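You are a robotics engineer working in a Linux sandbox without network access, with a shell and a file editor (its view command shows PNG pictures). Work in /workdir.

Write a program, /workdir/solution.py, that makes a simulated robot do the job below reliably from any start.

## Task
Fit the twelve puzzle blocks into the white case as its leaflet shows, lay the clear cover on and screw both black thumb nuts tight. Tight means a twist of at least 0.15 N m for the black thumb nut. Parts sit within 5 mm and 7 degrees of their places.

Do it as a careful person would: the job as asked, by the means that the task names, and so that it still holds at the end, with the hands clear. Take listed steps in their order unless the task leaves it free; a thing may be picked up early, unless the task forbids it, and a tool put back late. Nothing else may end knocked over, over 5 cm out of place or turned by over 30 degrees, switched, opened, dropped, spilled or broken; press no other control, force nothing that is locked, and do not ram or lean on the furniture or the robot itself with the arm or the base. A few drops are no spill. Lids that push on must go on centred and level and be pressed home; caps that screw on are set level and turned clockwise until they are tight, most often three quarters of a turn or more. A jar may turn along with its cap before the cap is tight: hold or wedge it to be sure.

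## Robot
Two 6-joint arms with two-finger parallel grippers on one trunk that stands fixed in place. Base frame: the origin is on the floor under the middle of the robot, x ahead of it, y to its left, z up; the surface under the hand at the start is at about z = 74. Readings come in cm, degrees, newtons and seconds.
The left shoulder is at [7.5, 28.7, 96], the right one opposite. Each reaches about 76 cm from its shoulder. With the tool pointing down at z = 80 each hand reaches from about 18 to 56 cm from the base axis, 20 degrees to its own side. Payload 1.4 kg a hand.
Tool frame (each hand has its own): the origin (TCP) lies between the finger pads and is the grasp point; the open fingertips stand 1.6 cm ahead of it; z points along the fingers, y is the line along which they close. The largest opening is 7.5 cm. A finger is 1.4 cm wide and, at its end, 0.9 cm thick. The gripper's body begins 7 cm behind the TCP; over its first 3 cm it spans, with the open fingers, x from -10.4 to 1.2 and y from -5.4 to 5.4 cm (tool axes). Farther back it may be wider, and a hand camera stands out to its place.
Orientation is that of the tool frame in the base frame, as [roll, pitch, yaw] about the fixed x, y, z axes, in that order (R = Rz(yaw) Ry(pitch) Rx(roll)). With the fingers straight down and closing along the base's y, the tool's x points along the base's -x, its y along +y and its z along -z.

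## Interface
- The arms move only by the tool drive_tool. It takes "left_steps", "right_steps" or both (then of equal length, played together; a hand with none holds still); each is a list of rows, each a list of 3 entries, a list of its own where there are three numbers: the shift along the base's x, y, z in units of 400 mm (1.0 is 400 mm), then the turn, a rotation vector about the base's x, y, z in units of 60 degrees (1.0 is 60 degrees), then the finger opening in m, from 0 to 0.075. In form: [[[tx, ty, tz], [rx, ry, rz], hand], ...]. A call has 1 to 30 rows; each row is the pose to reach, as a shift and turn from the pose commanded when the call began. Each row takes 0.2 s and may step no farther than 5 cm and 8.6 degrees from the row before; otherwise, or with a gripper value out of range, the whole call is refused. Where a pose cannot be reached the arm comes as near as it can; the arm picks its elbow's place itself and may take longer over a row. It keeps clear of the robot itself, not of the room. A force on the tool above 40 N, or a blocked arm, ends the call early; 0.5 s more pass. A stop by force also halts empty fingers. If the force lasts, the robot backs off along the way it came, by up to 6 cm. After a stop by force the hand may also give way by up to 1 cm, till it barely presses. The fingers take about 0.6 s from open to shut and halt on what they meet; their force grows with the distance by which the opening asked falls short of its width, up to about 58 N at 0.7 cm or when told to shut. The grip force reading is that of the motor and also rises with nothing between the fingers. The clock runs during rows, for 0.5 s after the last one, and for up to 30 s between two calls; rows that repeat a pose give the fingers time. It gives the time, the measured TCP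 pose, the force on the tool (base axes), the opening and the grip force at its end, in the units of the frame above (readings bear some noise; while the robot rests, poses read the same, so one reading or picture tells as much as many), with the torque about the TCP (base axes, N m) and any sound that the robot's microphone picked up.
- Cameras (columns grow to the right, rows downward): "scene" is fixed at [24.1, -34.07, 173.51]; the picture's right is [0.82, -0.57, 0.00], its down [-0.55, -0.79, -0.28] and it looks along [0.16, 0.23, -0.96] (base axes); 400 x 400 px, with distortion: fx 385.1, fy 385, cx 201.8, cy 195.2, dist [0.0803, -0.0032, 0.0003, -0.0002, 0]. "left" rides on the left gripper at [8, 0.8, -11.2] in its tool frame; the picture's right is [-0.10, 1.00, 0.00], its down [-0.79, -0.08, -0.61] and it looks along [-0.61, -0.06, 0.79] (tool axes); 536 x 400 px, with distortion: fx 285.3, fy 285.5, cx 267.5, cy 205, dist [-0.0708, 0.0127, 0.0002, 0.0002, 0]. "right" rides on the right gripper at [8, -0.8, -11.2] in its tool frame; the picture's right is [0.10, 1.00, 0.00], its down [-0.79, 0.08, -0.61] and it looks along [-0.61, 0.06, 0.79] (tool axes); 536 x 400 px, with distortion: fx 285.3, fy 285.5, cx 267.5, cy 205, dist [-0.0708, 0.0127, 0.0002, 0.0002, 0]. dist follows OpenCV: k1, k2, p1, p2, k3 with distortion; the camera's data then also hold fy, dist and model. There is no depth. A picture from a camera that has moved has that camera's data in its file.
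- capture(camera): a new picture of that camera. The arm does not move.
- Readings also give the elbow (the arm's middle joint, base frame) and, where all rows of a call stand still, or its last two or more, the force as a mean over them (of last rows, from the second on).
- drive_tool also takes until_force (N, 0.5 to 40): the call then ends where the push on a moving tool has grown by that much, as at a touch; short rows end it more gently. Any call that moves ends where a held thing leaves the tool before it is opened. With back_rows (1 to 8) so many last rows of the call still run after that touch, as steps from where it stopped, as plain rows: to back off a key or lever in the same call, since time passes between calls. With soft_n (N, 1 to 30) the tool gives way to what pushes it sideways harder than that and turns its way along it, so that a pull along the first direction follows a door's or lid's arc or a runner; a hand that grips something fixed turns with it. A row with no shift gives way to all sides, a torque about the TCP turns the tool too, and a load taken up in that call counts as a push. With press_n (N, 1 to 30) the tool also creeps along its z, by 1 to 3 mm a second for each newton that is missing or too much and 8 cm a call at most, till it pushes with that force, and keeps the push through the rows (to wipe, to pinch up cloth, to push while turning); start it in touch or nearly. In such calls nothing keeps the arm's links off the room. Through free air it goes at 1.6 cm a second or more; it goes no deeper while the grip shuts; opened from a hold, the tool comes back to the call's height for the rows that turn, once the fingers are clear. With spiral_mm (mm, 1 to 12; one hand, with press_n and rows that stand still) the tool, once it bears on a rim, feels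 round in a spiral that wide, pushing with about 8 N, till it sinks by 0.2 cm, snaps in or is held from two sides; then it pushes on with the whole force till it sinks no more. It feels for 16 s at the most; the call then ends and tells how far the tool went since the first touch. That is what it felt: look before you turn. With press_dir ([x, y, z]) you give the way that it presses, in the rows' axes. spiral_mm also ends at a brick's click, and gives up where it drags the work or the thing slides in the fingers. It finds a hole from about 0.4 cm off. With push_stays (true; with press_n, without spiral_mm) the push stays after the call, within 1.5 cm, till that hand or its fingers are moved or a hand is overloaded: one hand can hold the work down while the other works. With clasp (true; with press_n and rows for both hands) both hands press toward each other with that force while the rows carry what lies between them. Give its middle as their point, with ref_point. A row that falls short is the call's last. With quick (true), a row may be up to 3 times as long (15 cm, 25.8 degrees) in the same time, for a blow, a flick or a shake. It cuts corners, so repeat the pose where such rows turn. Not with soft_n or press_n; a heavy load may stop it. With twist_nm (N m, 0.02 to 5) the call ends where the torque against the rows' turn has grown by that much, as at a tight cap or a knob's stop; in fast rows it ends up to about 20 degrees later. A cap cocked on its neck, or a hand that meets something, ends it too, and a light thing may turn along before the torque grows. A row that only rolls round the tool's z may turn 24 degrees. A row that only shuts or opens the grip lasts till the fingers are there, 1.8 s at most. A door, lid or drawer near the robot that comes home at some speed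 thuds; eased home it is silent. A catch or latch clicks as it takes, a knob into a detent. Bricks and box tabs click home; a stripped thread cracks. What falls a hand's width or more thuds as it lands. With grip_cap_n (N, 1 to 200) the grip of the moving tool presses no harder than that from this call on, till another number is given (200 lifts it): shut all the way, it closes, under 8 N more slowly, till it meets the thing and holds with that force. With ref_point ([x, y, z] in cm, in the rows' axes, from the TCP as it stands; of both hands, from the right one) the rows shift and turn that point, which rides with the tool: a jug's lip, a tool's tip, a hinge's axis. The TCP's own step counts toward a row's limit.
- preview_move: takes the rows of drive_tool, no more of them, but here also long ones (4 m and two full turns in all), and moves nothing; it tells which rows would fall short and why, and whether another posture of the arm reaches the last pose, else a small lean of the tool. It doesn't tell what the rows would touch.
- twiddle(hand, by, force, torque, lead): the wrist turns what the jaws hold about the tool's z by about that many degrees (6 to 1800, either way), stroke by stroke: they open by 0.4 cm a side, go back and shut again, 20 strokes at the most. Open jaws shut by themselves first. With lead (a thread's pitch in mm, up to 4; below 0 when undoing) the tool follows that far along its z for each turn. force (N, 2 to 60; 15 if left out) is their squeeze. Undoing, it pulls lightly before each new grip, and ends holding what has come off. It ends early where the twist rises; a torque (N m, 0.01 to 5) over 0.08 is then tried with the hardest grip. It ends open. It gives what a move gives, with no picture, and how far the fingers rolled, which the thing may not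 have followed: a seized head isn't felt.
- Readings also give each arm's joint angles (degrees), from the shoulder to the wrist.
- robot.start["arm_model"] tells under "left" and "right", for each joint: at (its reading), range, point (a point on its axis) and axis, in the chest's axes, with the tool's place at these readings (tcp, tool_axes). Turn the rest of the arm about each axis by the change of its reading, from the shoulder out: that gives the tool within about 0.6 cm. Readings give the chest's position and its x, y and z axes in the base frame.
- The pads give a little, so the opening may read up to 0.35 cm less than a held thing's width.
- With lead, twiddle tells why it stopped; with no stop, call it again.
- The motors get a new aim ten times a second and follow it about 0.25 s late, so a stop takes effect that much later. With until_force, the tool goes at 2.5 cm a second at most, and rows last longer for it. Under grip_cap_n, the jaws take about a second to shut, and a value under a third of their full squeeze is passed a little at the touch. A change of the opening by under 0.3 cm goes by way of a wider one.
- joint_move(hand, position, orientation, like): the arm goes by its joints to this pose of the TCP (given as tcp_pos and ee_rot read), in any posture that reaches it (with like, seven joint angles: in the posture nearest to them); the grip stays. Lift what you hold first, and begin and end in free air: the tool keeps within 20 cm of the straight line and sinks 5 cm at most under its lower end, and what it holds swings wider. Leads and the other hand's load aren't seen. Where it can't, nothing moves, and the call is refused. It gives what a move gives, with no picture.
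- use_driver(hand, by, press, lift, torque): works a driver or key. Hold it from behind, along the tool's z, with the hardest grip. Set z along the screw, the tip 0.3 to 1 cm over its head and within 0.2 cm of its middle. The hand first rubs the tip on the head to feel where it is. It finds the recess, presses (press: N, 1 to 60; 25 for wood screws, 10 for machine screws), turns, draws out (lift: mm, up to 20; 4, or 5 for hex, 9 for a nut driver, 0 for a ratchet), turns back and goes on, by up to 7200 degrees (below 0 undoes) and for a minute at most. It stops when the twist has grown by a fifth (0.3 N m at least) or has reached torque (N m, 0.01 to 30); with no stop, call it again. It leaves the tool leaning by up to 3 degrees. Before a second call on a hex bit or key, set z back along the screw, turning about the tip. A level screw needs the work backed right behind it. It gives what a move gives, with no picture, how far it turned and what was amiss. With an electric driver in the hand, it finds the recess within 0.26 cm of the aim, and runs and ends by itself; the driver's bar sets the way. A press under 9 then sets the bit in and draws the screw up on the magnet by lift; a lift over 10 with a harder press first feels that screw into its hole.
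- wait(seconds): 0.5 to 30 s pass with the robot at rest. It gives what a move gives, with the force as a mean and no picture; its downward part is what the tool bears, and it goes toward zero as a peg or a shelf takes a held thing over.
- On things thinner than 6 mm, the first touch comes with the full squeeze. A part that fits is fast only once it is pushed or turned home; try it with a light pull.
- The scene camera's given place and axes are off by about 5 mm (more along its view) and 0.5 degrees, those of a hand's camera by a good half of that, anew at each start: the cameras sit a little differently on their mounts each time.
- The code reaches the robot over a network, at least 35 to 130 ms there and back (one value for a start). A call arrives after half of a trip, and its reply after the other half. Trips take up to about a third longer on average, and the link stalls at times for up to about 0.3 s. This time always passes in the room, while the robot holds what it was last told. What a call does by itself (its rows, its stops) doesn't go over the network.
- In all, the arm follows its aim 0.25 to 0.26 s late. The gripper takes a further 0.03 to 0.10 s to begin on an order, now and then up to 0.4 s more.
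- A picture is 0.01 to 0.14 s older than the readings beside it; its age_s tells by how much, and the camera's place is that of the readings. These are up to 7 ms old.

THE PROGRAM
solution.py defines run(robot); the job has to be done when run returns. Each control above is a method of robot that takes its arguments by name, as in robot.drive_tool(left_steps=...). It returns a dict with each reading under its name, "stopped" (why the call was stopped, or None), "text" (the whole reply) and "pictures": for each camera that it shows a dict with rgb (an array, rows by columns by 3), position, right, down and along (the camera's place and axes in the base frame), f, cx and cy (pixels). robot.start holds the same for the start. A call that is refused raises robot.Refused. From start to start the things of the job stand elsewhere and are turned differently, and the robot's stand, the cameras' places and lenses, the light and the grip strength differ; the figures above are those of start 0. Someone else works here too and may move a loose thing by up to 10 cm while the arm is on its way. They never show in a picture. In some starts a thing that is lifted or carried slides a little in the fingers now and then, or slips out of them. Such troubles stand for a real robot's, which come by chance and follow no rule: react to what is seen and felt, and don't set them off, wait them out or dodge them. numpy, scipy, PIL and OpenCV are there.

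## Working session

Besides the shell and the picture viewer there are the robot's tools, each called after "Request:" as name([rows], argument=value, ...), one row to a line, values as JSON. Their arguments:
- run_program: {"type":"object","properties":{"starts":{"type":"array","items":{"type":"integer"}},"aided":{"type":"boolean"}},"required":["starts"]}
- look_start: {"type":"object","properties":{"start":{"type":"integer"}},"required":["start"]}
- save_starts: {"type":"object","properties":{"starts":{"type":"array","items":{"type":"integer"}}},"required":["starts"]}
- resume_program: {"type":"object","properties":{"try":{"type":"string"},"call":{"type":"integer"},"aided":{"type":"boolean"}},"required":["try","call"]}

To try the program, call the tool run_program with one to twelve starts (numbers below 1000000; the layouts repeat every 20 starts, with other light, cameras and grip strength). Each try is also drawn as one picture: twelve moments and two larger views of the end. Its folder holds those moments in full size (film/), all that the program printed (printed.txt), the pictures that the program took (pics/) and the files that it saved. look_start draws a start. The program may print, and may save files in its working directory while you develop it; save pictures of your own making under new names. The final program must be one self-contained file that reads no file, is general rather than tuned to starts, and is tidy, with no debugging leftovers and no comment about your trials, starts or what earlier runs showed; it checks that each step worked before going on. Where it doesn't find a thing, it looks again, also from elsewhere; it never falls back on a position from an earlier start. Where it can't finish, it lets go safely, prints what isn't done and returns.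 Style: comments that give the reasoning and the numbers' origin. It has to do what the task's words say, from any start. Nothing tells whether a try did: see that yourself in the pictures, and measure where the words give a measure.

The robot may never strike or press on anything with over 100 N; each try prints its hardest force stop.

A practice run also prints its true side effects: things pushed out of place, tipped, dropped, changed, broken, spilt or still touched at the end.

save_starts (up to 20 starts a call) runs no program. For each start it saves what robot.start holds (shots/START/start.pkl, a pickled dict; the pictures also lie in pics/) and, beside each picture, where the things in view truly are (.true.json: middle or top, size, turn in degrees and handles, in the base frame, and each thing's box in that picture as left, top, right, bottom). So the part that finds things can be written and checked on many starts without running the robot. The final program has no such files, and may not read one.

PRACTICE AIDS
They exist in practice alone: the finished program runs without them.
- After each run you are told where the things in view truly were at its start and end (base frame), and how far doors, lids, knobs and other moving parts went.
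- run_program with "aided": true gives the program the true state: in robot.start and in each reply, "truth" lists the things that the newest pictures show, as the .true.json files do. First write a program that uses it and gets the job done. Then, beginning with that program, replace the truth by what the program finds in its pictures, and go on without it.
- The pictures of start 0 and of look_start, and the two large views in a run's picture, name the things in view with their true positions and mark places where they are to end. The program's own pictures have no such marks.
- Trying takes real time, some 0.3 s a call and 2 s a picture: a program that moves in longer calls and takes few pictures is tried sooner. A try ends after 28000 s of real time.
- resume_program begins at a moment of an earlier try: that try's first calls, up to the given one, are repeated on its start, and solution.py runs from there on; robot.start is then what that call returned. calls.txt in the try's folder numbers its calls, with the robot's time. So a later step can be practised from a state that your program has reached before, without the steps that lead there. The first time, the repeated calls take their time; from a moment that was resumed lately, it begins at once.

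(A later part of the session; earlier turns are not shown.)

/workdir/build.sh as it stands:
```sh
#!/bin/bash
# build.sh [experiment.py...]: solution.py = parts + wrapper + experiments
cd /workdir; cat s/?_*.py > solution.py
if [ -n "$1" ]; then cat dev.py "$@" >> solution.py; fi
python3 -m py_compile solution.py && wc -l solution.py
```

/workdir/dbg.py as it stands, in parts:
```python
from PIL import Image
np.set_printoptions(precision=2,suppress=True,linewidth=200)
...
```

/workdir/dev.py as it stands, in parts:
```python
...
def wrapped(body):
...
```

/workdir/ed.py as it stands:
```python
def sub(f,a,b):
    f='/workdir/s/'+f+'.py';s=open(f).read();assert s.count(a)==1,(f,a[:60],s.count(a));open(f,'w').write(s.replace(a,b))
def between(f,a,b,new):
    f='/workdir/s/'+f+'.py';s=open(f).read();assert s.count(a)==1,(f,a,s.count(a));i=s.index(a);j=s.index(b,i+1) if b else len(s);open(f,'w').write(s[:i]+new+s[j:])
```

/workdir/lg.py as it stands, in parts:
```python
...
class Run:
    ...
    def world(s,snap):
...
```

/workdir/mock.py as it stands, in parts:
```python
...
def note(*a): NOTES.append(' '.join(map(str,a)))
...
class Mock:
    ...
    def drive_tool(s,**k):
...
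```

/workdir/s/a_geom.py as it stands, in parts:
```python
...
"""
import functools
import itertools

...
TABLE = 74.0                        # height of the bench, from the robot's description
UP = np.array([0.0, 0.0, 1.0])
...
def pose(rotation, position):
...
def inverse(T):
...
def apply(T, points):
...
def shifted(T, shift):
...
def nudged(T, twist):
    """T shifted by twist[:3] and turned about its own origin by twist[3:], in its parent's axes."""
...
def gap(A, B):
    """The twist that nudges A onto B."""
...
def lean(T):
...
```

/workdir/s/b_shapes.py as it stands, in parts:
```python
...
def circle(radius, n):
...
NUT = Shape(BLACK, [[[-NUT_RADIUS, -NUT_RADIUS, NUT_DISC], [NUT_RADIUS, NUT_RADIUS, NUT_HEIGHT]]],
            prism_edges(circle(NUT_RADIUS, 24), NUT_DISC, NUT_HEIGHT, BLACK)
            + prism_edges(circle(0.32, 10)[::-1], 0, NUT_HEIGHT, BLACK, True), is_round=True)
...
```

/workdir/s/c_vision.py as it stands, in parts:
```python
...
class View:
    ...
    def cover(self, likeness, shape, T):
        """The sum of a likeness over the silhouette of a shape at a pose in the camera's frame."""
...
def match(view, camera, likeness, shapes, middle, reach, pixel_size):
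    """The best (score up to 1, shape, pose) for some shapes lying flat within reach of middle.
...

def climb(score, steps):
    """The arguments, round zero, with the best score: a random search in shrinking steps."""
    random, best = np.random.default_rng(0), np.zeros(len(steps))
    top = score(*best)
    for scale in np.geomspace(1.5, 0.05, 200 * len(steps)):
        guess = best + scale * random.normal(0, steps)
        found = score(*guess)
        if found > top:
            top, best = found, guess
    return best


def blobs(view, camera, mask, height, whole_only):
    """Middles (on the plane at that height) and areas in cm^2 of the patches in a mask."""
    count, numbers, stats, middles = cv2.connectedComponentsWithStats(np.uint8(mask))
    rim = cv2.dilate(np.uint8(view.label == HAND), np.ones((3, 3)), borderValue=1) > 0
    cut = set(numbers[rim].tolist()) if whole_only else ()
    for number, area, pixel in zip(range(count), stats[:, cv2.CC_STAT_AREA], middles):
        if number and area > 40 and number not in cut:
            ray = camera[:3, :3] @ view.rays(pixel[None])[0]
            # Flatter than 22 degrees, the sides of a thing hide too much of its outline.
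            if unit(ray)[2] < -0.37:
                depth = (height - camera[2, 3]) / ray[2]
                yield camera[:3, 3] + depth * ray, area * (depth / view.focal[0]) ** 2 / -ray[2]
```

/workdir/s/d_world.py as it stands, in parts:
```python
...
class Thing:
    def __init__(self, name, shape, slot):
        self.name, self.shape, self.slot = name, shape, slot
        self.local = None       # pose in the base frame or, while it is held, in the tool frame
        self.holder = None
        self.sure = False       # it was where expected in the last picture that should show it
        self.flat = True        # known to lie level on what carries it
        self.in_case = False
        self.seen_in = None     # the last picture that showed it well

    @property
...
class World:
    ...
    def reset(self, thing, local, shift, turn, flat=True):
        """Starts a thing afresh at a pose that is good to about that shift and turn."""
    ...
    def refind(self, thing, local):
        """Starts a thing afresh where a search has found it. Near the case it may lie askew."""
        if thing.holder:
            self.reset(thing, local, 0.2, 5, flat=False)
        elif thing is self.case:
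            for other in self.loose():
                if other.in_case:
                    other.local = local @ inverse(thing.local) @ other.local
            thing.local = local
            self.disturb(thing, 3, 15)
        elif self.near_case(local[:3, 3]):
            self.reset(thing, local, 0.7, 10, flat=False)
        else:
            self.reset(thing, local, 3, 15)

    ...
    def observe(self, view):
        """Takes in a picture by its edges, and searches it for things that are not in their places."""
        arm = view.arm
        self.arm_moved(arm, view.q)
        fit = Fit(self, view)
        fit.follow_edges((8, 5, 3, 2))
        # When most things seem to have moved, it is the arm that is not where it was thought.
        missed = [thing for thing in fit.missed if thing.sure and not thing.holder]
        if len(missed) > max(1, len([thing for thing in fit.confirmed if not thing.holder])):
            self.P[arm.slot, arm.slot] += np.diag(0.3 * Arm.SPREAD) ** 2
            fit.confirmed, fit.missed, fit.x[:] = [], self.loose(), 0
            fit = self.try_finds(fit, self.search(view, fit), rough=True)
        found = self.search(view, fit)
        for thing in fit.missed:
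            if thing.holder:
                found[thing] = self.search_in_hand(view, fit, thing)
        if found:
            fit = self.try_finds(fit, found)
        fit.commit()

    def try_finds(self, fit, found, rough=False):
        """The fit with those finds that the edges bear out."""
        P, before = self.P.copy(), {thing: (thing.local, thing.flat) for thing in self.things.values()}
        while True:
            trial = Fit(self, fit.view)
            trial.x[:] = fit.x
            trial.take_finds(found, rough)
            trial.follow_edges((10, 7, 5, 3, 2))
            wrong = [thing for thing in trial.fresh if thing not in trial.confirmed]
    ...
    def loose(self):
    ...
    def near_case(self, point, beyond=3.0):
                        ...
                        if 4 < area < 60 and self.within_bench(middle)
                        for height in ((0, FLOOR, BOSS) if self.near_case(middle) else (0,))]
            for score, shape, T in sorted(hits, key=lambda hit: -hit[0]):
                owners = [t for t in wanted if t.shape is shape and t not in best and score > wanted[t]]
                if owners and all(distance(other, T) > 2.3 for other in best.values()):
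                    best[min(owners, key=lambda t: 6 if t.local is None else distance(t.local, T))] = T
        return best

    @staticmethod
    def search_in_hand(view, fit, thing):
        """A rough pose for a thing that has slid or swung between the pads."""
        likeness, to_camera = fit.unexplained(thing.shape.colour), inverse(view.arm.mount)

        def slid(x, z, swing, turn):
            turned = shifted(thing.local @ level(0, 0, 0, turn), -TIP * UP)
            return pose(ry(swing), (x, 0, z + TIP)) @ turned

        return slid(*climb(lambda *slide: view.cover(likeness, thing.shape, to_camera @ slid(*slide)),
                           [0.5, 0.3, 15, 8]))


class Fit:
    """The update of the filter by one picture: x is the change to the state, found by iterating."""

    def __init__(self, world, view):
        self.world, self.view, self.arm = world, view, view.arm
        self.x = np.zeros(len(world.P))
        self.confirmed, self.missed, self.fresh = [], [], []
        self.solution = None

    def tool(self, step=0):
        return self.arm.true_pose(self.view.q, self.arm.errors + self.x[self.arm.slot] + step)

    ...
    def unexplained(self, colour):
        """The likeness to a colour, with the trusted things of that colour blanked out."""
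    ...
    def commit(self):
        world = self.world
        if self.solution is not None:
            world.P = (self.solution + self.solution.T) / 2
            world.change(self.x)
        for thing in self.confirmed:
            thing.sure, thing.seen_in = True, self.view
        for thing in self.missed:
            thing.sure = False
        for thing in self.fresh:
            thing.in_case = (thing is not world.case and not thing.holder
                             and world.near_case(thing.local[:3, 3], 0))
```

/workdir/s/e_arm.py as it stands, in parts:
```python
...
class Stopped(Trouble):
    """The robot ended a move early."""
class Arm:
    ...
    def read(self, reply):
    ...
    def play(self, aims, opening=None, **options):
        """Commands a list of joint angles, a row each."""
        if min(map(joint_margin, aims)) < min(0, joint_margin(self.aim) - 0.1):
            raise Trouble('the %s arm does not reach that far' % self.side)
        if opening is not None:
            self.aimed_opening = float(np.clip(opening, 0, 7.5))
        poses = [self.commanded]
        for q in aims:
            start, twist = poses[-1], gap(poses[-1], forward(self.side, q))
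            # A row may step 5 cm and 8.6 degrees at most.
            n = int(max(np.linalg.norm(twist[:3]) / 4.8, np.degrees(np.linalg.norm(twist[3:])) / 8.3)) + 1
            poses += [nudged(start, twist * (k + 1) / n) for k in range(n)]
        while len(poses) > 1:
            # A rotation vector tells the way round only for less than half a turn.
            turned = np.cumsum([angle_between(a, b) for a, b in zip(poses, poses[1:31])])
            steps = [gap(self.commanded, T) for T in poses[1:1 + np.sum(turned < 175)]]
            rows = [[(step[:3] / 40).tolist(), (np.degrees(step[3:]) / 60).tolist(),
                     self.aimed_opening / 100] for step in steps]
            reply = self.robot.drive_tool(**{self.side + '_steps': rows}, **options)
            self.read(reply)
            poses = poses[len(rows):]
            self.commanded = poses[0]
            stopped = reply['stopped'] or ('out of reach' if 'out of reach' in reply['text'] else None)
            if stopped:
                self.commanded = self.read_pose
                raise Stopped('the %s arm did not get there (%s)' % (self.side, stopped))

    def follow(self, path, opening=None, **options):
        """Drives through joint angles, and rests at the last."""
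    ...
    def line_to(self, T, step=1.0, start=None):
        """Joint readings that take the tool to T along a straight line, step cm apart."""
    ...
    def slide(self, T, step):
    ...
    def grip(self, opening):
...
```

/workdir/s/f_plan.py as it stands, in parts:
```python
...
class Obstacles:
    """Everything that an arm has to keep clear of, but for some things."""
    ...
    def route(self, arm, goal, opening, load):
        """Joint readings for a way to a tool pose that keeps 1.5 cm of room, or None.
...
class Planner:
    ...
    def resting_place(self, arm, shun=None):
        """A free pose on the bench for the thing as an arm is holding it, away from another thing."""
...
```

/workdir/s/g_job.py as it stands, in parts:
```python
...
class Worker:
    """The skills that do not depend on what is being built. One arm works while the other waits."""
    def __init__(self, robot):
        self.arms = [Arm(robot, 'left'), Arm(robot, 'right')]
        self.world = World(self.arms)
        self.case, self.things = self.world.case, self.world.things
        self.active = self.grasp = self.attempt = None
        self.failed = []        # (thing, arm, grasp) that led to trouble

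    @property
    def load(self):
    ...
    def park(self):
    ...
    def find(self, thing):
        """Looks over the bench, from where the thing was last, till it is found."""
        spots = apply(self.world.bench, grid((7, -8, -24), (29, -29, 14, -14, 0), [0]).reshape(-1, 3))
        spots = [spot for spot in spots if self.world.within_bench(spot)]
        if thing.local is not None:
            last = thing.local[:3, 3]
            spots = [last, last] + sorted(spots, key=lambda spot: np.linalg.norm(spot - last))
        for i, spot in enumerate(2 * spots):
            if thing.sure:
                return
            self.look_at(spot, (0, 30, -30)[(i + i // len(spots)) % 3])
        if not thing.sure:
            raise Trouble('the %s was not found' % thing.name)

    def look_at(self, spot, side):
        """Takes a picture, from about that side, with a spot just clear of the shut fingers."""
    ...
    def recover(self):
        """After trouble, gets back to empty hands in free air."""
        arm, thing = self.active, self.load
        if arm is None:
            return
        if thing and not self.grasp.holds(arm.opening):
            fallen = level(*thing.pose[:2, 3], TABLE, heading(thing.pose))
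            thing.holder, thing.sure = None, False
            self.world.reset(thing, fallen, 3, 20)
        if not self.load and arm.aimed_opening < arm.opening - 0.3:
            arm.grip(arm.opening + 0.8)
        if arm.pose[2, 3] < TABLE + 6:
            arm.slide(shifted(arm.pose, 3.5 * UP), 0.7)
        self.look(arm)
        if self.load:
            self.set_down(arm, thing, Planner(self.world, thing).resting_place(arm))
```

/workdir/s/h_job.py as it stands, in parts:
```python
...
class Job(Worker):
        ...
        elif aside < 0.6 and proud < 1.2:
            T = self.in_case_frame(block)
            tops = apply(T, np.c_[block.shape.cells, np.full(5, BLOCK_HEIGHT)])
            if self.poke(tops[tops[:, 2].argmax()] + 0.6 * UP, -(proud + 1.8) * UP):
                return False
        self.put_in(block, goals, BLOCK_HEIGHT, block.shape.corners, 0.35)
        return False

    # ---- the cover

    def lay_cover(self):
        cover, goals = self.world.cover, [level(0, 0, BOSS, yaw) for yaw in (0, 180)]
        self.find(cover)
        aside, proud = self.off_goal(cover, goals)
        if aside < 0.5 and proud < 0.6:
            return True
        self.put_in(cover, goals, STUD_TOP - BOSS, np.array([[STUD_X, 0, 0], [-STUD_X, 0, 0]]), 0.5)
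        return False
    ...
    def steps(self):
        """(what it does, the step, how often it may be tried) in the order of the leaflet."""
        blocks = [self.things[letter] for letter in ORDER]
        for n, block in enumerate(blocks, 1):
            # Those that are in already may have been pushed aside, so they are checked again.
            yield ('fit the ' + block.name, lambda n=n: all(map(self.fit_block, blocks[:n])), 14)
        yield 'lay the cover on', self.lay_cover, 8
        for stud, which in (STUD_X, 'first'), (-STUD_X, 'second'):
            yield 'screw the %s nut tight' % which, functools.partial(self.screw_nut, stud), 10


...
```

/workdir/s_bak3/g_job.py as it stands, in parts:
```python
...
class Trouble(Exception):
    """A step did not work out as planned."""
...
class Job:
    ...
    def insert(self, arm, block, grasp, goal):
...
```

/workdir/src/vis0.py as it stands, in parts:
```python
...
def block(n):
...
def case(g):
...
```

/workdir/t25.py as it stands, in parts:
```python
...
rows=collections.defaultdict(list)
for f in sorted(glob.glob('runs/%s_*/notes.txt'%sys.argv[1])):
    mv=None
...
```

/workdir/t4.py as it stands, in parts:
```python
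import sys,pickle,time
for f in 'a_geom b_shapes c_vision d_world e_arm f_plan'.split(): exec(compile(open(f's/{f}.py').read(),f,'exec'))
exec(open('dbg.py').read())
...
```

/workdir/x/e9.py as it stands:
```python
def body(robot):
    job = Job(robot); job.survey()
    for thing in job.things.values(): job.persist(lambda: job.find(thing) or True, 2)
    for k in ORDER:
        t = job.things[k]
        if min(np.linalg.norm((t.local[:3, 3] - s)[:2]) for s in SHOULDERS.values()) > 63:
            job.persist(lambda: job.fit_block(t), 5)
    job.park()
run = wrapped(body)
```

```bash
cd /workdir; for r in 35 31 25 15; do echo == $r; awk '$3!="p14"' runs/019_start$r/notes.txt | grep -v " lined " | sed -E 's/(look [0-9]+ [lr]) +[0-9.]+s.*([IUL][:*][0-9]+\/[0-9]+).*/\1 \2/' | awk '/look/{printf "%s:%s ",$5,$7; next}{print ""; printf "%s ", substr($0,1,110)}' | cut -c1-230; echo; done
```

```text
== 35
15:I:100/35 16:L*90/41 
 100.7 #37 p16 MOVE I left w 0 yaw 2 tilt 48 drag [-6.99 -0.3  -0.  ] 17:I:100/96 18:I:83/101 19:I:80/98 
 135.6 #45 p19 down [1.87 0.01 4.67] 
 141.2 #46 p19 dragged [ 7.47 -0.46  4.15] [ 2.6  0.2 -1.2] 20:I:94/99 
 143.2 #48 p20 MOVE I left w 0 yaw 1 tilt 48 drag [-3.5  -0.07 -0.  ] 21:I:93/93 22:I:100/54 23:I:100/53 
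 170.2 #55 p23 down [ 2.63 -0.23  3.91] 
 173.3 #56 p23 dragged [8.8  0.03 3.19] [1.1 0.  0.8] 24:I:96/62 
 175.3 #58 p24 MOVE I left w 1.5 yaw 270 tilt -24 [54.11 30.68] 25:I:100/69 26:I:100/82 27:I:100/46 
 203.2 #66 p27 down [-0.74  0.76 -0.46] 
 204.2 #67 p27 gripped 1.37 28:I:100/43 29:I:100/43 30:I:100/42 
 218.0 #76 p30 MOVE I left w 1.5 yaw 270 tilt 0 None 31:I:100/65 32:I:100/41 33:I:100/41 
 231.7 #83 p33 down [1.14 0.19 1.06] 
 232.7 #84 p33 gripped 1.39 34:I:100/22 35:I:100/22 36:I:100/22 37:I:100/22 38:I:100/22 
 249.7 #94 p38 in hand I lowest 8.0 [-0.45 -1.    4.67 -0.23  0.18  0.04] F [ 1.3  0.3 -0.7] 39:I:100/36 
 253.1 #97 p39 PLACED I True [ 3.51 -0.63 -0.63 -0.34  2.37  0.09] 
 253.1 #97 p39 POKE left [-4.79 -2.4   1.64] [-0.96  0.   -0.  ] 40:I:100/78 41:I:100/87 42:I:100/87 
 270.0 #105 p42 short 0.40 43:I:100/78 
 274.0 #108 p43 POKE left [-4.88  4.    1.64] [-0.87  0.   -0.  ] 44:I:97/74 45:I:98/75 46:I:98/76 
 287.8 #116 p46 short 0.19 47:I:98/64 
 291.6 #119 p47 POKE left [-4.93 -2.4   1.64] [-0.82  0.   -0.  ] 48:I:100/71 49:I:100/75 50:I:100/76 
 305.3 #127 p50 short -0.70 51:I:100/46 

== 31
15:I:100/51 16:L*93/32 
  98.8 #37 p16 MOVE I left w 0 yaw 0 tilt 44 drag [-7.   0.1 -0. ] 17:I:98/88 18:I:93/92 19:I:93/89 
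 131.1 #45 p19 down [3.49 0.11 7.43] 
 136.7 #46 p19 dragged [10.62 -0.19  7.29] [ 0.8 -1.   2. ] 20:I:95/91 
 138.7 #48 p20 MOVE I left w 1.5 yaw 90 tilt 32 [53.64 27.93] 21:I:100/37 22:I:100/63 
 157.9 #53 p22 down [ 0.75 -0.18  2.01] 
 158.9 #54 p22 gripped 1.40 23:I:100/34 24:I:100/33 25:I:100/61 
 177.1 #64 p25 MOVE I left w 1.5 yaw 270 tilt 0 None 26:I:100/67 27:I:100/77 28:I:100/75 29:I:100/77 
 201.2 #74 p29 down [ 0.89 -0.4   1.04] 
 202.2 #75 p29 gripped 1.37 30:I:100/37 31:I:100/37 32:I:100/37 33:I:100/37 34:I:100/37 35:I:100/37 36:I:100/37 
 225.0 #89 p36 in hand I lowest 9.0 [-0.75 -0.25  7.82  0.03  0.1   0.03] F [-0.1 -0.2  0. ] 37:I:100/55 
 228.4 #92 p37 PLACED I True [ 0.39 -0.17  0.2  -0.89  0.48 -0.  ] 
 228.4 #92 p37 MOVE L right w 1.5 yaw 90 tilt 52 [ 47.64 -24.57] 38:L:83/62 39:L:93/43 40:L:93/43 
 252.5 #100 p40 down [-0.9  -0.32 -1.57] 
 253.5 #101 p40 gripped 1.38 41:L:100/30 42:U:13/100 43:U:0/26 44:L:97/43 
 274.2 #112 p44 MOVE L right w 1.5 yaw 180 tilt 0 None 45:U:100/77 46:U:96/64 47:U:96/65 
 287.3 #119 p47 down [-0.11  0.74 -1.32] 
 288.3 #120 p47 gripped 1.39 48:U:98/65 49:L:100/41 50:L:100/41 51:L:100/41 52:L:100/41 53:L:100/41 54:L:100/34 
 310.3 #134 p54 in hand L lowest 0.0 [-0.4   0.46  0.82  0.2  -0.01  0.08] F [-1.1  0.6  2.6] 55:L:100/56 
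 314.0 #137 p55 PLACED L True [-1.03  0.52  0.49 -0.04 -0.88  0.22] 

== 25
15:U:100/63 16:U:100/59 17:U:100/60 18:U:96/57 
 112.1 #41 p18 down [ 3.46 -0.57  8.46] 
 117.7 #42 p18 dragged [12.57  0.5   7.85] [1.  1.2 2.1] 19:U*100/60 
 119.7 #44 p19 MOVE U right w 4.7 yaw 180 tilt 32 [ 56.36 -31.59] 20:U:100/63 21:U:93/61 22:U:95/63 
 138.9 #51 p22 down [0.22 0.97 0.83] 
 140.4 #52 p22 gripped 4.61 23:U:88/45 24:U:100/46 25:U:100/63 
 153.9 #61 p25 MOVE U right w 4.7 yaw 180 tilt 0 None 26:U:100/59 27:U:100/66 28:U:100/67 
 166.8 #68 p28 down [-0.4  -0.01  0.02] 
 168.3 #69 p28 gripped 4.62 29:U:100/46 30:U:100/45 31:U:100/45 32:U:100/45 33:U:100/45 34:U:100/22 
 192.7 #82 p34 in hand U lowest 0.0 [ 1.35 -0.15  0.38 -0.06 -0.18  0.28] F [-0.5 -0.9  2.6] 35:U:97/40 
 196.1 #85 p35 PLACED U True [ 0.69  0.08  0.41 -0.37 -0.61 -0.3 ] 

== 15
15:I:100/35 16:L*100/36 
 100.0 #37 p16 MOVE I left w 0 yaw 2 tilt 48 drag [-6.99 -0.32 -0.  ] 17:I:89/106 18:I:90/105 19:I:88/104 
 135.5 #46 p19 down [3.48 0.28 6.16] 
 141.1 #47 p19 dragged [10.8   0.84  6.42] [ 1.5 -0.6  1.7] 20:I:87/106 
 143.0 #49 p20 MOVE I left w 0 yaw -13 tilt 40 drag [-3.4   0.83 -0.  ] 21:I:90/94 22:I:89/99 
 173.2 #54 p22 down [2.07 0.56 2.86] 
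 176.3 #55 p22 dragged [ 4.77 -1.92 -0.51] [ 0.7 -0.3  0.4] 23:I:100/65 
 178.3 #57 p23 MOVE T left w 1.5 yaw 270 tilt 22 aside 24:I:97/40 25:I:100/31 26:I:96/33 
 200.6 #64 p26 down [-1.2   0.03 -1.78] 
 201.6 #65 p26 gripped 1.38 27:I:90/32 28:I:100/23 29:I:100/23 
 216.8 #74 p29 MOVE I left w 1.5 yaw 90 tilt 52 [45.44 34.34] 30:I:100/35 31:I:100/38 
 244.8 #79 p31 down [1.22 0.25 1.38] 
 245.7 #80 p31 gripped 1.41 32:I:100/19 33:I:94/19 34:I:100/45 
 265.5 #90 p34 MOVE I left w 1.5 yaw 90 tilt 0 None 35:I:100/65 36:I:100/42 
 277.6 #95 p36 down [ 1.01 -0.12  0.36] 
 278.6 #96 p36 gripped 1.38 37:I:100/37 38:I:100/37 39:I:100/37 40:I:100/37 41:I:100/37 
 293.6 #106 p41 in hand I lowest 10.0 [ 0.15 -0.43  9.75 -0.5  -0.04 -0.13] F [-1.  -0.6  1.5] 42:I:100/36 
 296.9 #109 p42 PLACED I True [ 1.82  0.26  0.03 -0.86  0.96  0.1 ] 
```

```bash
cd /workdir; cat > /tmp/e2.py <<'E'
import sys; sys.path.insert(0,'/workdir')
from ed import *
D='d_world';F='f_plan';G='g_job';H='h_job';E='e_arm'
sub(D,'''        """Starts a thing afresh where a search has found it. Near the case it may lie askew."""''','''        """Starts a thing afresh where a search has found it. Fallen or at the case, it may lean."""''')
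sub(D,"        elif self.near_case(local[:3, 3]):","        elif self.near_case(local[:3, 3]) or not thing.flat:")
sub(D,'''            fit = self.try_finds(fit, found)
        fit.commit()
''','''            fit = self.try_finds(fit, found)
        fit.commit()
        for thing in self.loose():
            if not thing.flat and not thing.sure:
                fit = Fit(self, view)
                leaning = self.search_leaning(view, fit, thing)
                if leaning is not None:
                    fit = self.try_finds(fit, {thing: leaning})
                    if fit.fresh:
                        fit.commit()
''')
sub(D,'''    @staticmethod
    def search_in_hand(''','''    @staticmethod
    def search_leaning(view, fit, thing):
        """A rough pose for a thing that has fallen and may lie on top of others, or None."""
        shape, camera, likeness = thing.shape, fit.camera(), fit.unexplained(thing.shape.colour)
        hits = [match(view, camera, likeness, [shape], middle - UP, 2, 0.2)
                for middle, area in blobs(view, camera, likeness > 0, TABLE + 2.5, True)
                if 4 < area < 60 and np.linalg.norm(middle - thing.local[:3, 3]) < 12]
        if not hits:
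            return None
        flat, to_camera = max(hits, key=lambda hit: hit[0])[2], inverse(camera)

        def leaning(twist):
            T = nudged(flat, twist)
            return shifted(T, max(0, TABLE - apply(T, shape.corners)[:, 2].min()) * UP)

        def score(twist):
            return view.cover(likeness, shape, to_camera @ leaning(twist))

        # An outline hardly tells which way a thing leans, so the search starts from all four.
        return leaning(max((climb(score, np.r_[0, 0, 0, tilt, 0], [0.4] * 3 + [0.15] * 3)
                            for tilt in circle(0.45, 4)), key=score))

    @staticmethod
    def search_in_hand(''')
sub(D,'''        def slid(x, z, swing, turn):
''','''        def slid(slide):
            x, z, swing, turn = slide
''')
sub(D,'''        return slid(*climb(lambda *slide: view.cover(likeness, thing.shape, to_camera @ slid(*slide)),
                           [0.5, 0.3, 15, 8]))''','''        return slid(climb(lambda slide: view.cover(likeness, thing.shape, to_camera @ slid(slide)),
                          np.zeros(4), [0.5, 0.3, 15, 8]))''')
between('c_vision','def climb(','def blobs(','''def climb(score, best, steps):
    """The vector near a first one that has the best score: a random search in shrinking steps."""
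    random, top = np.random.default_rng(0), score(best)
    for scale in np.geomspace(1.5, 0.05, 200 * len(steps)):
        guess = best + scale * random.normal(0, steps)
        found = score(guess)
        if found > top:
            top, best = found, guess
    return best


''')
sub(D,"        self.seen_in = None     # the last picture that showed it well\n","")
sub(D,"thing.sure, thing.seen_in = True, self.view","thing.sure = True")
sub(G,"self.world.reset(thing, fallen, 3, 20)","self.world.reset(thing, fallen, 3, 20, flat=False)")
sub(G,"            self.look_at(spot, (0, 30, -30)[(i + i // len(spots)) % 3])","            self.look_at(spot, next(self.sides))")
sub(G,"        for i, spot in enumerate(2 * spots):","        for spot in 2 * spots:")
sub(G,"            spots = [last, last] + sorted(","            spots = [last] * 3 + sorted(")
sub(G,"        self.failed = []        # (thing, arm, grasp) that led to trouble\n","""        self.failed = []        # (thing, arm, grasp) that led to trouble
        self.sides = itertools.cycle((0, 30, -30, 15, -15))     # so that no search repeats the last
""")
sub(E,'''            reply = self.robot.drive_tool(**{self.side + '_steps': rows}, **options)
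''','''            try:
                reply = self.robot.drive_tool(**{self.side + '_steps': rows}, **options)
            except self.robot.Refused as refusal:
                raise Trouble('a move was refused (%s)' % refusal) from refusal
''')
open('/workdir/s/g_job.py','a').write('''    def withdraw(self):
        """Ends with empty hands, drawn back. What has no better place is let down where it is."""
        for _ in range(3):
            try:
                if self.load:
                    self.recover()
                return self.park()
            except Trouble as trouble:
                print('Withdrawing is held up, as %s.' % trouble)
                arm, thing = self.active, self.load
                with contextlib.suppress(Trouble):
                    if thing:
                        arm.follow(arm.line_to(shifted(arm.pose, (TABLE - thing.pose[2, 3]) * UP), 0.4),
                                   until_force=10)
                with contextlib.suppress(Trouble):
                    if thing:
                        thing.local, thing.holder = thing.pose, None
                        arm.grip(arm.opening + 1)
                    arm.slide(shifted(arm.pose, 4 * UP), 0.7)
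        return None

''')
t=open('/workdir/s/g_job.py').read().replace("resting_place(arm))\n\n    def withdraw","resting_place(arm))\n\n    def withdraw");open('/workdir/s/g_job.py','w').write(t+'\n')
sub('a_geom','import functools\n','import contextlib\nimport functools\n')
sub(H,'''    # ---- the cover
''','''    def fit_blocks(self, blocks):
        """One step toward having the last block in as well. The others may have been pushed aside."""
        self.find(blocks[-1])
        # If it has fallen into the case, it hides others.
        return all(map(self.fit_block, blocks[-1:] * blocks[-1].in_case + blocks))

    # ---- the cover
''')
between(H,"            # Those that are in already may","        yield 'lay the cover","""            yield 'fit the ' + block.name, functools.partial(self.fit_blocks, blocks[:n]), 16
""")
sub(H,"    job.park()\n","    job.withdraw()\n")
E
python3 /tmp/e2.py; tail -n 45 s/g_job.py | head -n 28; cat > x/drop.py <<'E'
RNG = np.random.default_rng()
_travel = Worker.travel
DROPS = dict(n=0, done=set())
def travel(self, arm, goal, opening=None):
    t = self.load
    if t and t.name not in DROPS['done'] and t.shape is not NUT and RNG.random() < 0.6:
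        DROPS['done'].add(t.name)
        path = Obstacles(self.world, arm).route(arm, goal, arm.opening, t)
        if path:
            k = RNG.integers(len(path)) + 1
            arm.follow(path[:k]); note('DROP', t.name, t.pose[:3, 3], (inverse(self.case.local) @ t.pose)[:3, 3])
            arm.grip(arm.opening + 1.2); arm.grip(0)
            raise Stopped('the thing left the tool')
    return _travel(self, arm, goal, opening)
Worker.travel = travel
run = wrapped(run)
E
./build.sh x/drop.py; OMP_NUM_THREADS=1 python3 mock.py 1
```

```text
        arm.lower(tool(hold, 0.3 * UP))
        arm.slide(shifted(arm.pose, 3.5 * UP), 0.7)
        self.look(arm)
        return True

    def recover(self):
        """After trouble, gets back to empty hands in free air."""
        arm, thing = self.active, self.load
        if arm is None:
            return
        if thing and not self.grasp.holds(arm.opening):
            fallen = level(*thing.pose[:2, 3], TABLE, heading(thing.pose))
            thing.holder, thing.sure = None, False
            self.world.reset(thing, fallen, 3, 20, flat=False)
        if not self.load and arm.aimed_opening < arm.opening - 0.3:
            arm.grip(arm.opening + 0.8)
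        if arm.pose[2, 3] < TABLE + 6:
            arm.slide(shifted(arm.pose, 3.5 * UP), 0.7)
        self.look(arm)
        if self.load:
            self.set_down(arm, thing, Planner(self.world, thing).resting_place(arm))


    def withdraw(self):
        """Ends with empty hands, drawn back. What has no better place is let down where it is."""
        for _ in range(3):
            try:
                if self.load:
2291 solution.py
1 cpu 38 sim 701 pics 138 I:l0 P:l0 V:r0 Y:r0 X:l0 L:r12 Z:l12 F:r0 T:l0 U:r0 N:r0 W:l42s W:l0 co:r12 fi:r0 turn:r160/0 se:l0 turn:l160/0
```

Request:
run_program(starts=[0,1,2,6,7,10])

```text
start 0: the program ran to its end; ended at 100 s after 44 calls; force stops 0; side effects: pz nut0 on the floor; picture: runs/020_start0/film.png
truly, at the start (base frame, cm): puzzle case middle [42.4, -3.0, 75.9], turned -90.0 degrees; straight puzzle block middle [34.3, 18.0, 74.9], turned -169.0 degrees; squat puzzle block middle [50.6, 23.9, 74.9], turned 44.0 degrees; branched puzzle block middle [60.0, -23.0, 74.9], turned -90.0 degrees; corner puzzle block middle [52.9, -25.6, 74.9], turned -140.0 degrees; elbow puzzle block middle [63.6, -32.2, 74.9], turned 55.0 degrees; cross puzzle block middle [67.7, 21.1, 74.9], turned -7.0 degrees; forked puzzle block middle [43.6, -26.0, 74.9], turned -97.0 degrees; zigzag puzzle block middle [57.5, 10.5, 74.9], turned 19.0 degrees; arch puzzle block middle [45.6, -36.4, 74.9], turned 175.0 degrees; hammer puzzle block middle [40.4, 16.0, 74.9], turned -91.0 degrees; stair puzzle block middle [36.2, 27.3, 74.9], turned 60.0 degrees; stepped puzzle block middle [36.7, -34.7, 74.9], turned 168.0 degrees; window cover middle [56.5, -6.0, 75.1], turned -90.0 degrees; black thumb nut middle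 [33.6, 10.8, 74.7], turned 175.0 degrees; black thumb nut middle [59.9, 19.2, 74.7], turned -135.0 degrees
truly, at the end (base frame, cm): puzzle case middle [42.4, -3.0, 75.9], turned -90.0 degrees; straight puzzle block middle [33.2, 11.3, 74.9], turned -159.0 degrees; squat puzzle block middle [50.6, 23.9, 74.9], turned 44.0 degrees; branched puzzle block middle [60.0, -23.0, 74.9], turned -90.0 degrees; corner puzzle block middle [52.9, -25.6, 74.9], turned -140.0 degrees; elbow puzzle block middle [63.6, -32.2, 74.9], turned 55.0 degrees; cross puzzle block middle [67.7, 21.1, 74.9], turned -7.0 degrees; forked puzzle block middle [43.6, -26.0, 74.9], turned -97.0 degrees; zigzag puzzle block middle [57.5, 10.5, 74.9], turned 19.0 degrees; arch puzzle block middle [45.6, -36.4, 74.9], turned 175.0 degrees; hammer puzzle block middle [40.4, 16.0, 74.9], turned -91.0 degrees; stair puzzle block middle [36.2, 27.3, 74.9], turned 60.0 degrees; stepped puzzle block middle [36.7, -34.7, 74.9], turned 168.0 degrees; window cover middle [56.5, -6.0, 75.1], turned -90.0 degrees; black thumb nut middle [46.9, 24.1, 1.2], turned 126.0 degrees; black thumb nut middle [59.9, 19.2, 74.7], turned -135.0 degrees
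Trying again, as the thing left the tool.
Traceback (most recent call last):
  File "solution.py", line 2272, in run
    try: body(Spy(robot))
         ~~~~^^^^^^^^^^^^
  File "solution.py", line 2220, in run
    job.persist(*left[0][1:])
    ~~~~~~~~~~~^^^^^^^^^^^^^^
  File "solution.py", line 2072, in persist
    if step():
       ~~~~^^
  File "solution.py", line 2123, in fit_blocks
    return all(map(self.fit_block, blocks[-1:] * blocks[-1].in_case + blocks))
                                   ~~~~~~~~~~~~^~~~~~~~~~~~~~~~~~~~
TypeError: can't multiply sequence by non-int of type 'numpy.bool'

sim 100 real 220 cpu 35 pics 18

start 1: the program ran to its end; ended at 109 s after 44 calls; force stops 0; side effects: none; picture: runs/020_start1/film.png
truly, at the start (base frame, cm): puzzle case middle [38.0, -4.9, 75.9], turned -86.0 degrees; straight puzzle block middle [52.2, 26.4, 74.9], turned -7.0 degrees; squat puzzle block middle [32.4, 20.7, 74.9], turned 3.0 degrees; branched puzzle block middle [51.2, -28.6, 74.9], turned -112.0 degrees; corner puzzle block middle [31.6, -35.8, 74.9], turned 151.0 degrees; elbow puzzle block middle [59.5, -32.8, 74.9], turned 149.0 degrees; cross puzzle block middle [44.3, 25.7, 74.9], turned -69.0 degrees; forked puzzle block middle [31.5, -25.5, 74.9], turned 160.0 degrees; zigzag puzzle block middle [42.0, 15.7, 74.9], turned -37.0 degrees; arch puzzle block middle [43.4, -21.6, 74.9], turned -39.0 degrees; hammer puzzle block middle [50.7, 14.9, 74.9], turned -139.0 degrees; stair puzzle block middle [68.2, 23.8, 74.9], turned 62.0 degrees; stepped puzzle block middle [44.6, -30.7, 74.9], turned 95.0 degrees; window cover middle [51.5, -6.0, 75.1], turned -90.0 degrees; black thumb nut middle [30.2, 12.0,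 74.7], turned 20.0 degrees; black thumb nut middle [32.0, 27.1, 74.7], turned 17.0 degrees
truly, at the end (base frame, cm): puzzle case middle [38.0, -4.9, 75.9], turned -86.0 degrees; straight puzzle block middle [38.6, -8.4, 75.3], turned 94.0 degrees; squat puzzle block middle [32.4, 20.7, 74.9], turned 3.0 degrees; branched puzzle block middle [51.2, -28.6, 74.9], turned -112.0 degrees; corner puzzle block middle [31.6, -35.8, 74.9], turned 151.0 degrees; elbow puzzle block middle [59.5, -32.8, 74.9], turned 149.0 degrees; cross puzzle block middle [44.3, 25.7, 74.9], turned -69.0 degrees; forked puzzle block middle [31.5, -25.5, 74.9], turned 160.0 degrees; zigzag puzzle block middle [42.0, 15.7, 74.9], turned -37.0 degrees; arch puzzle block middle [43.4, -21.6, 74.9], turned -39.0 degrees; hammer puzzle block middle [50.7, 14.9, 74.9], turned -139.0 degrees; stair puzzle block middle [68.2, 23.8, 74.9], turned 62.0 degrees; stepped puzzle block middle [44.6, -30.7, 74.9], turned 95.0 degrees; window cover middle [51.5, -6.0, 75.1], turned -90.0 degrees; black thumb nut middle [30.2, 12.0, 74.7], turned 20.0 degrees; black thumb nut middle [32.0, 27.1, 74.7], turned 17.0 degrees
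Trying again, as the thing left the tool.
Traceback (most recent call last):
  File "solution.py", line 2272, in run
    try: body(Spy(robot))
         ~~~~^^^^^^^^^^^^
  File "solution.py", line 2220, in run
    job.persist(*left[0][1:])
    ~~~~~~~~~~~^^^^^^^^^^^^^^
  File "solution.py", line 2072, in persist
    if step():
       ~~~~^^
  File "solution.py", line 2123, in fit_blocks
    return all(map(self.fit_block, blocks[-1:] * blocks[-1].in_case + blocks))
                                   ~~~~~~~~~~~~^~~~~~~~~~~~~~~~~~~~
TypeError: can't multiply sequence by non-int of type 'numpy.bool'

sim 109 real 237 cpu 41 pics 18

start 2: the program ran to its end; ended at 106 s after 44 calls; force stops 0; side effects: none; picture: runs/020_start2/film.png
truly, at the start (base frame, cm): puzzle case middle [34.9, 4.5, 75.9], turned -91.0 degrees; straight puzzle block middle [53.5, 32.7, 74.9], turned -69.0 degrees; squat puzzle block middle [43.5, 32.1, 74.9], turned -97.0 degrees; branched puzzle block middle [48.3, -23.4, 74.9], turned 157.0 degrees; corner puzzle block middle [34.9, -26.0, 74.9], turned 159.0 degrees; elbow puzzle block middle [60.2, -22.9, 74.9], turned 17.0 degrees; cross puzzle block middle [63.0, 30.5, 74.9], turned 155.0 degrees; forked puzzle block middle [31.6, -18.2, 74.9], turned -4.0 degrees; zigzag puzzle block middle [32.8, 36.8, 74.9], turned 9.0 degrees; arch puzzle block middle [51.4, -10.9, 74.9], turned 51.0 degrees; hammer puzzle block middle [46.0, 23.4, 74.9], turned 82.0 degrees; stair puzzle block middle [36.8, 24.2, 74.9], turned -60.0 degrees; stepped puzzle block middle [39.9, -12.9, 74.9], turned -145.0 degrees; window cover middle [50.7, 5.8, 75.1], turned -84.0 degrees; black thumb nut middle [55.3, 26.4, 74.7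], turned 151.0 degrees; black thumb nut middle [29.4, 21.9, 74.7], turned 14.0 degrees
truly, at the end (base frame, cm): puzzle case middle [34.9, 4.5, 75.9], turned -91.0 degrees; straight puzzle block middle [39.3, 9.8, 76.0], turned 179.0 degrees; squat puzzle block middle [43.5, 32.1, 74.9], turned -97.0 degrees; branched puzzle block middle [48.3, -23.4, 74.9], turned 157.0 degrees; corner puzzle block middle [34.9, -26.0, 74.9], turned 159.0 degrees; elbow puzzle block middle [60.2, -22.9, 74.9], turned 17.0 degrees; cross puzzle block middle [63.0, 30.5, 74.9], turned 155.0 degrees; forked puzzle block middle [31.6, -18.2, 74.9], turned -4.0 degrees; zigzag puzzle block middle [32.8, 36.8, 74.9], turned 9.0 degrees; arch puzzle block middle [51.4, -10.9, 74.9], turned 51.0 degrees; hammer puzzle block middle [46.0, 23.4, 74.9], turned 82.0 degrees; stair puzzle block middle [36.8, 24.2, 74.9], turned -60.0 degrees; stepped puzzle block middle [39.9, -12.9, 74.9], turned -145.0 degrees; window cover middle [50.8, 5.8, 75.1], turned -85.0 degrees; black thumb nut middle [55.3, 26.4, 74.7], turned 151.0 degrees; black thumb nut middle [29.4, 21.9, 74.7], turned 14.0 degrees
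Trying again, as the thing left the tool.
Traceback (most recent call last):
  File "solution.py", line 2272, in run
    try: body(Spy(robot))
         ~~~~^^^^^^^^^^^^
  File "solution.py", line 2220, in run
    job.persist(*left[0][1:])
    ~~~~~~~~~~~^^^^^^^^^^^^^^
  File "solution.py", line 2072, in persist
    if step():
       ~~~~^^
  File "solution.py", line 2123, in fit_blocks
    return all(map(self.fit_block, blocks[-1:] * blocks[-1].in_case + blocks))
                                   ~~~~~~~~~~~~^~~~~~~~~~~~~~~~~~~~
TypeError: can't multiply sequence by non-int of type 'numpy.bool'

sim 106 real 206 cpu 36 pics 18

start 6: the program ran to its end; ended at 105 s after 46 calls; force stops 0; side effects: none; picture: runs/020_start6/film.png
truly, at the start (base frame, cm): puzzle case middle [29.5, -11.2, 75.9], turned -89.0 degrees; straight puzzle block middle [42.5, 8.0, 74.9], turned 41.0 degrees; squat puzzle block middle [33.6, 19.6, 74.9], turned 73.0 degrees; branched puzzle block middle [50.8, -29.1, 74.9], turned -84.0 degrees; corner puzzle block middle [55.6, -39.5, 74.9], turned 64.0 degrees; elbow puzzle block middle [44.5, -37.5, 74.9], turned -99.0 degrees; cross puzzle block middle [43.3, 22.4, 74.9], turned 87.0 degrees; forked puzzle block middle [27.5, -42.5, 74.9], turned 79.0 degrees; zigzag puzzle block middle [25.2, 7.9, 74.9], turned -10.0 degrees; arch puzzle block middle [25.0, -33.0, 74.9], turned 65.0 degrees; hammer puzzle block middle [53.8, 23.3, 74.9], turned 164.0 degrees; stair puzzle block middle [58.9, 15.5, 74.9], turned 89.0 degrees; stepped puzzle block middle [35.8, -28.9, 74.9], turned -70.0 degrees; window cover middle [43.5, -10.8, 75.1], turned -94.0 degrees; black thumb nut middle [34.3, 6.1, 74.7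], turned 84.0 degrees; black thumb nut middle [52.7, 15.6, 74.7], turned -174.0 degrees
truly, at the end (base frame, cm): puzzle case middle [29.5, -11.2, 75.9], turned -89.0 degrees; straight puzzle block middle [40.3, 5.7, 74.8], turned 35.0 degrees; branched puzzle block middle [50.8, -29.1, 74.9], turned -84.0 degrees; corner puzzle block middle [55.6, -39.5, 74.9], turned 64.0 degrees; elbow puzzle block middle [44.5, -37.5, 74.9], turned -99.0 degrees; cross puzzle block middle [43.3, 22.4, 74.9], turned 87.0 degrees; forked puzzle block middle [27.5, -42.5, 74.9], turned 79.0 degrees; zigzag puzzle block middle [25.2, 7.9, 74.9], turned -10.0 degrees; arch puzzle block middle [25.0, -33.0, 74.9], turned 65.0 degrees; hammer puzzle block middle [53.8, 23.3, 74.9], turned 164.0 degrees; stair puzzle block middle [58.9, 15.5, 74.9], turned 89.0 degrees; stepped puzzle block middle [35.8, -28.9, 74.9], turned -70.0 degrees; window cover middle [43.5, -10.8, 75.1], turned -94.0 degrees; black thumb nut middle [34.3, 6.1, 74.7], turned 84.0 degrees; black thumb nut middle [52.7, 15.6, 74.7], turned -174.0 degrees; brass thumb nut middle [31.5, -48.5, 74.7], turned 0.0 degrees
Trying again, as the thing left the tool.
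Traceback (most recent call last):
  File "solution.py", line 2272, in run
    try: body(Spy(robot))
         ~~~~^^^^^^^^^^^^
  File "solution.py", line 2220, in run
    job.persist(*left[0][1:])
    ~~~~~~~~~~~^^^^^^^^^^^^^^
  File "solution.py", line 2072, in persist
    if step():
       ~~~~^^
  File "solution.py", line 2123, in fit_blocks
    return all(map(self.fit_block, blocks[-1:] * blocks[-1].in_case + blocks))
                                   ~~~~~~~~~~~~^~~~~~~~~~~~~~~~~~~~
TypeError: can't multiply sequence by non-int of type 'numpy.bool'

sim 104 real 204 cpu 36 pics 19

start 7: the program ran to its end; ended at 114 s after 44 calls; force stops 0; side effects: none; picture: runs/020_start7/film.png
truly, at the start (base frame, cm): puzzle case middle [36.6, -2.3, 75.9], turned 83.0 degrees; straight puzzle block middle [60.8, 30.5, 74.9], turned 86.0 degrees; squat puzzle block middle [29.4, 19.4, 74.9], turned -52.0 degrees; branched puzzle block middle [55.1, -22.4, 74.9], turned -91.0 degrees; corner puzzle block middle [41.2, -32.8, 74.9], turned -95.0 degrees; elbow puzzle block middle [42.0, -24.1, 74.9], turned 20.0 degrees; cross puzzle block middle [34.9, 26.6, 74.9], turned -164.0 degrees; forked puzzle block middle [32.8, -24.8, 74.9], turned -174.0 degrees; zigzag puzzle block middle [50.4, 16.2, 74.9], turned 67.0 degrees; arch puzzle block middle [34.3, -36.9, 74.9], turned 178.0 degrees; hammer puzzle block middle [66.4, 24.0, 74.9], turned 156.0 degrees; stair puzzle block middle [51.5, 24.3, 74.9], turned 144.0 degrees; stepped puzzle block middle [49.0, -32.6, 74.9], turned 53.0 degrees; window cover middle [50.7, -5.7, 75.1], turned -92.0 degrees; black thumb nut middle [33.3, 12.9, 74.7], turned 114.0 degrees; black thumb nut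 middle [40.2, 18.6, 74.7], turned -10.0 degrees
truly, at the end (base frame, cm): puzzle case middle [36.6, -2.3, 75.9], turned 83.0 degrees; straight puzzle block middle [45.5, 25.9, 74.8], turned -145.0 degrees; squat puzzle block middle [29.4, 19.4, 74.9], turned -52.0 degrees; branched puzzle block middle [55.1, -22.4, 74.9], turned -91.0 degrees; corner puzzle block middle [41.2, -32.8, 74.9], turned -95.0 degrees; elbow puzzle block middle [42.0, -24.1, 74.9], turned 20.0 degrees; cross puzzle block middle [34.9, 26.6, 74.9], turned -164.0 degrees; forked puzzle block middle [32.8, -24.8, 74.9], turned -174.0 degrees; zigzag puzzle block middle [50.4, 16.2, 74.9], turned 67.0 degrees; arch puzzle block middle [34.3, -36.9, 74.9], turned 178.0 degrees; hammer puzzle block middle [66.4, 24.0, 74.9], turned 156.0 degrees; stair puzzle block middle [51.6, 24.3, 74.9], turned 144.0 degrees; stepped puzzle block middle [49.0, -32.6, 74.9], turned 53.0 degrees; window cover middle [50.7, -5.7, 75.1], turned -92.0 degrees; black thumb nut middle [33.3, 12.9, 74.7], turned 114.0 degrees; black thumb nut middle [40.2, 18.6, 74.7], turned -10.0 degrees
Trying again, as the thing left the tool.
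Traceback (most recent call last):
  File "solution.py", line 2272, in run
    try: body(Spy(robot))
         ~~~~^^^^^^^^^^^^
  File "solution.py", line 2220, in run
    job.persist(*left[0][1:])
    ~~~~~~~~~~~^^^^^^^^^^^^^^
  File "solution.py", line 2072, in persist
    if step():
       ~~~~^^
  File "solution.py", line 2123, in fit_blocks
    return all(map(self.fit_block, blocks[-1:] * blocks[-1].in_case + blocks))
                                   ~~~~~~~~~~~~^~~~~~~~~~~~~~~~~~~~
TypeError: can't multiply sequence by non-int of type 'numpy.bool'

sim 114 real 245 cpu 48 pics 18

start 10: the program ran to its end; ended at 108 s after 44 calls; force stops 0; side effects: none; picture: runs/020_start10/film.png
truly, at the start (base frame, cm): puzzle case middle [35.2, 3.7, 75.9], turned -81.0 degrees; straight puzzle block middle [48.6, 29.7, 74.9], turned -5.0 degrees; squat puzzle block middle [31.4, 33.7, 74.9], turned 43.0 degrees; branched puzzle block middle [56.3, -22.2, 74.9], turned 117.0 degrees; corner puzzle block middle [38.1, -19.1, 74.9], turned -7.0 degrees; elbow puzzle block middle [47.7, -19.7, 74.9], turned 9.0 degrees; cross puzzle block middle [43.5, 28.5, 74.9], turned -90.0 degrees; forked puzzle block middle [30.1, -19.5, 74.9], turned 1.0 degrees; zigzag puzzle block middle [36.4, 23.5, 74.9], turned -17.0 degrees; arch puzzle block middle [47.1, -12.1, 74.9], turned -62.0 degrees; hammer puzzle block middle [55.1, 25.9, 74.9], turned 175.0 degrees; stair puzzle block middle [47.5, 20.4, 74.9], turned 146.0 degrees; stepped puzzle block middle [30.1, -29.3, 74.9], turned -80.0 degrees; window cover middle [51.5, 4.0, 75.1], turned -90.0 degrees; black thumb nut middle [43.7, 35.2, 74.7], turned 49.0 degrees; black thumb nut middle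 [66.2, 36.7, 74.7], turned 7.0 degrees
truly, at the end (base frame, cm): puzzle case middle [35.2, 3.7, 75.9], turned -81.0 degrees; straight puzzle block middle [46.3, 25.3, 74.9], turned -62.0 degrees; squat puzzle block middle [31.4, 33.7, 74.9], turned 43.0 degrees; branched puzzle block middle [56.3, -22.2, 74.9], turned 117.0 degrees; corner puzzle block middle [38.1, -19.1, 74.9], turned -7.0 degrees; elbow puzzle block middle [47.7, -19.7, 74.9], turned 9.0 degrees; cross puzzle block middle [43.4, 28.5, 74.9], turned -90.0 degrees; forked puzzle block middle [30.1, -19.5, 74.9], turned 1.0 degrees; zigzag puzzle block middle [36.4, 23.5, 74.9], turned -17.0 degrees; arch puzzle block middle [47.1, -12.1, 74.9], turned -62.0 degrees; hammer puzzle block middle [55.1, 25.9, 74.9], turned 175.0 degrees; stair puzzle block middle [47.5, 20.4, 74.9], turned 146.0 degrees; stepped puzzle block middle [30.1, -29.3, 74.9], turned -80.0 degrees; window cover middle [51.5, 4.0, 75.1], turned -90.0 degrees; black thumb nut middle [43.7, 35.2, 74.7], turned 49.0 degrees; black thumb nut middle [66.2, 36.7, 74.7], turned 7.0 degrees
Trying again, as the thing left the tool.
Traceback (most recent call last):
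  File "solution.py", line 2272, in run
    try: body(Spy(robot))
         ~~~~^^^^^^^^^^^^
  File "solution.py", line 2220, in run
    job.persist(*left[0][1:])
    ~~~~~~~~~~~^^^^^^^^^^^^^^
  File "solution.py", line 2072, in persist
    if step():
       ~~~~^^
  File "solution.py", line 2123, in fit_blocks
    return all(map(self.fit_block, blocks[-1:] * blocks[-1].in_case + blocks))
                                   ~~~~~~~~~~~~^~~~~~~~~~~~~~~~~~~~
TypeError: can't multiply sequence by non-int of type 'numpy.bool'

sim 108 real 235 cpu 40 pics 18
```

```bash
cd /workdir; cat > t26.py <<'E'
from lg import *
for d in sorted(glob.glob('runs/%s_*'%sys.argv[1])):
    r=Run(os.path.basename(d).replace('start',''));o=[];n=0
    for e in r.looks:
        for k,t in e['before']['things'].items():
            if t['holder']:
                n+=1;g=gap(t['local'],e['after']['things'][k]['local'])
                if np.linalg.norm(g[:3])>0.17 or np.degrees(np.linalg.norm(g[3:]))>3: o.append('p%d %s %s %s'%(e['n'],k,(10*g[:3]).round(1),np.degrees(g[3:]).round(0)))
    print(d[5:],n,*o,sep='; ')
E
OMP_NUM_THREADS=1 python3 t26.py 018 | cut -c1-600;OMP_NUM_THREADS=1 python3 t26.py 014 | cut -c1-600
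```

```text
018_start23; 91; p158 cover [-0.5 -0.1 -2.1] [0. 0. 0.]
018_start24; 101
018_start25; 88; p106 T [ 4.7  0.5 -6.5] [3. 3. 1.]; p119 U [ 0.2 -0.1 -2.6] [ 0. -1. -0.]
018_start26; 90; p27 P [-0.5 -0.2  6.4] [0. 2. 1.]; p109 T [-0.4  0.1  1.2] [-0. -3. -0.]
018_start28; 89
018_start31; 24
018_start32; 98; p116 F [-1.5  0.1 -1. ] [-0.  0. -0.]
018_start33; 113; p55 Y [-1.6 -0.1 -1. ] [ 0. -0. -0.]; p75 L [-1.7 -0.1 -1. ] [ 0. -5.  0.]; p99 Z [-2.2 -0.1  2.4] [ 0. -2.  0.]; p126 U [-1.   0.  -1.4] [0. 1. 0.]; p160 N [-2.5 -0.1 -1.2] [ 1. -4. -0.]
018_start35; 0
018_start36; 114; p114 F [ 0.1  0.2 -2.4] [0. 1. 0.]; p154 U [ 0.6  0.  -1.6] [-0.  1.  0.]; p185 cover [-1.9  0.  -2.5] [0. 0. 0.]
018_start37; 92; p124 U [-1.9 -0.  -2.2] [-0. -2. -0.]; p125 U [ 0.9  1.5 -0.7] [0. 3. 0.]
018_start39; 107; p56 Y [ 1.4 -0.1  2.1] [-1.  4. -0.]; p106 F [-0.3 -1.   3.1] [ 3. -3.  1.]; p221 first nut [-1.5 -0.1 -1.1] [0. 0. 0.]
014_start0; 23
014_start1; 66
014_start27; 76
014_start9; 92; p18 I [-1.   0.  -1.4] [ 0.  0. -0.]
```

```bash
cd /workdir; python3 - <<'E'
from ed import *
sub('h_job','''        # If it has fallen into the case, it hides others.
        return all(map(self.fit_block, blocks[-1:] * blocks[-1].in_case + blocks))''','''        # If it has fallen into the case, it hides others and has to be seen to first.
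        return all(map(self.fit_block, blocks[::-1] if blocks[-1].in_case else blocks))''')
t=open('s/g_job.py').read().replace("\n\n\n    def withdraw","\n\n    def withdraw");open('s/g_job.py','w').write(t)
E
sed -i "s/done=set()/done={'I'}/" x/drop.py; ./build.sh x/drop.py
```

```text
2290 solution.py
```

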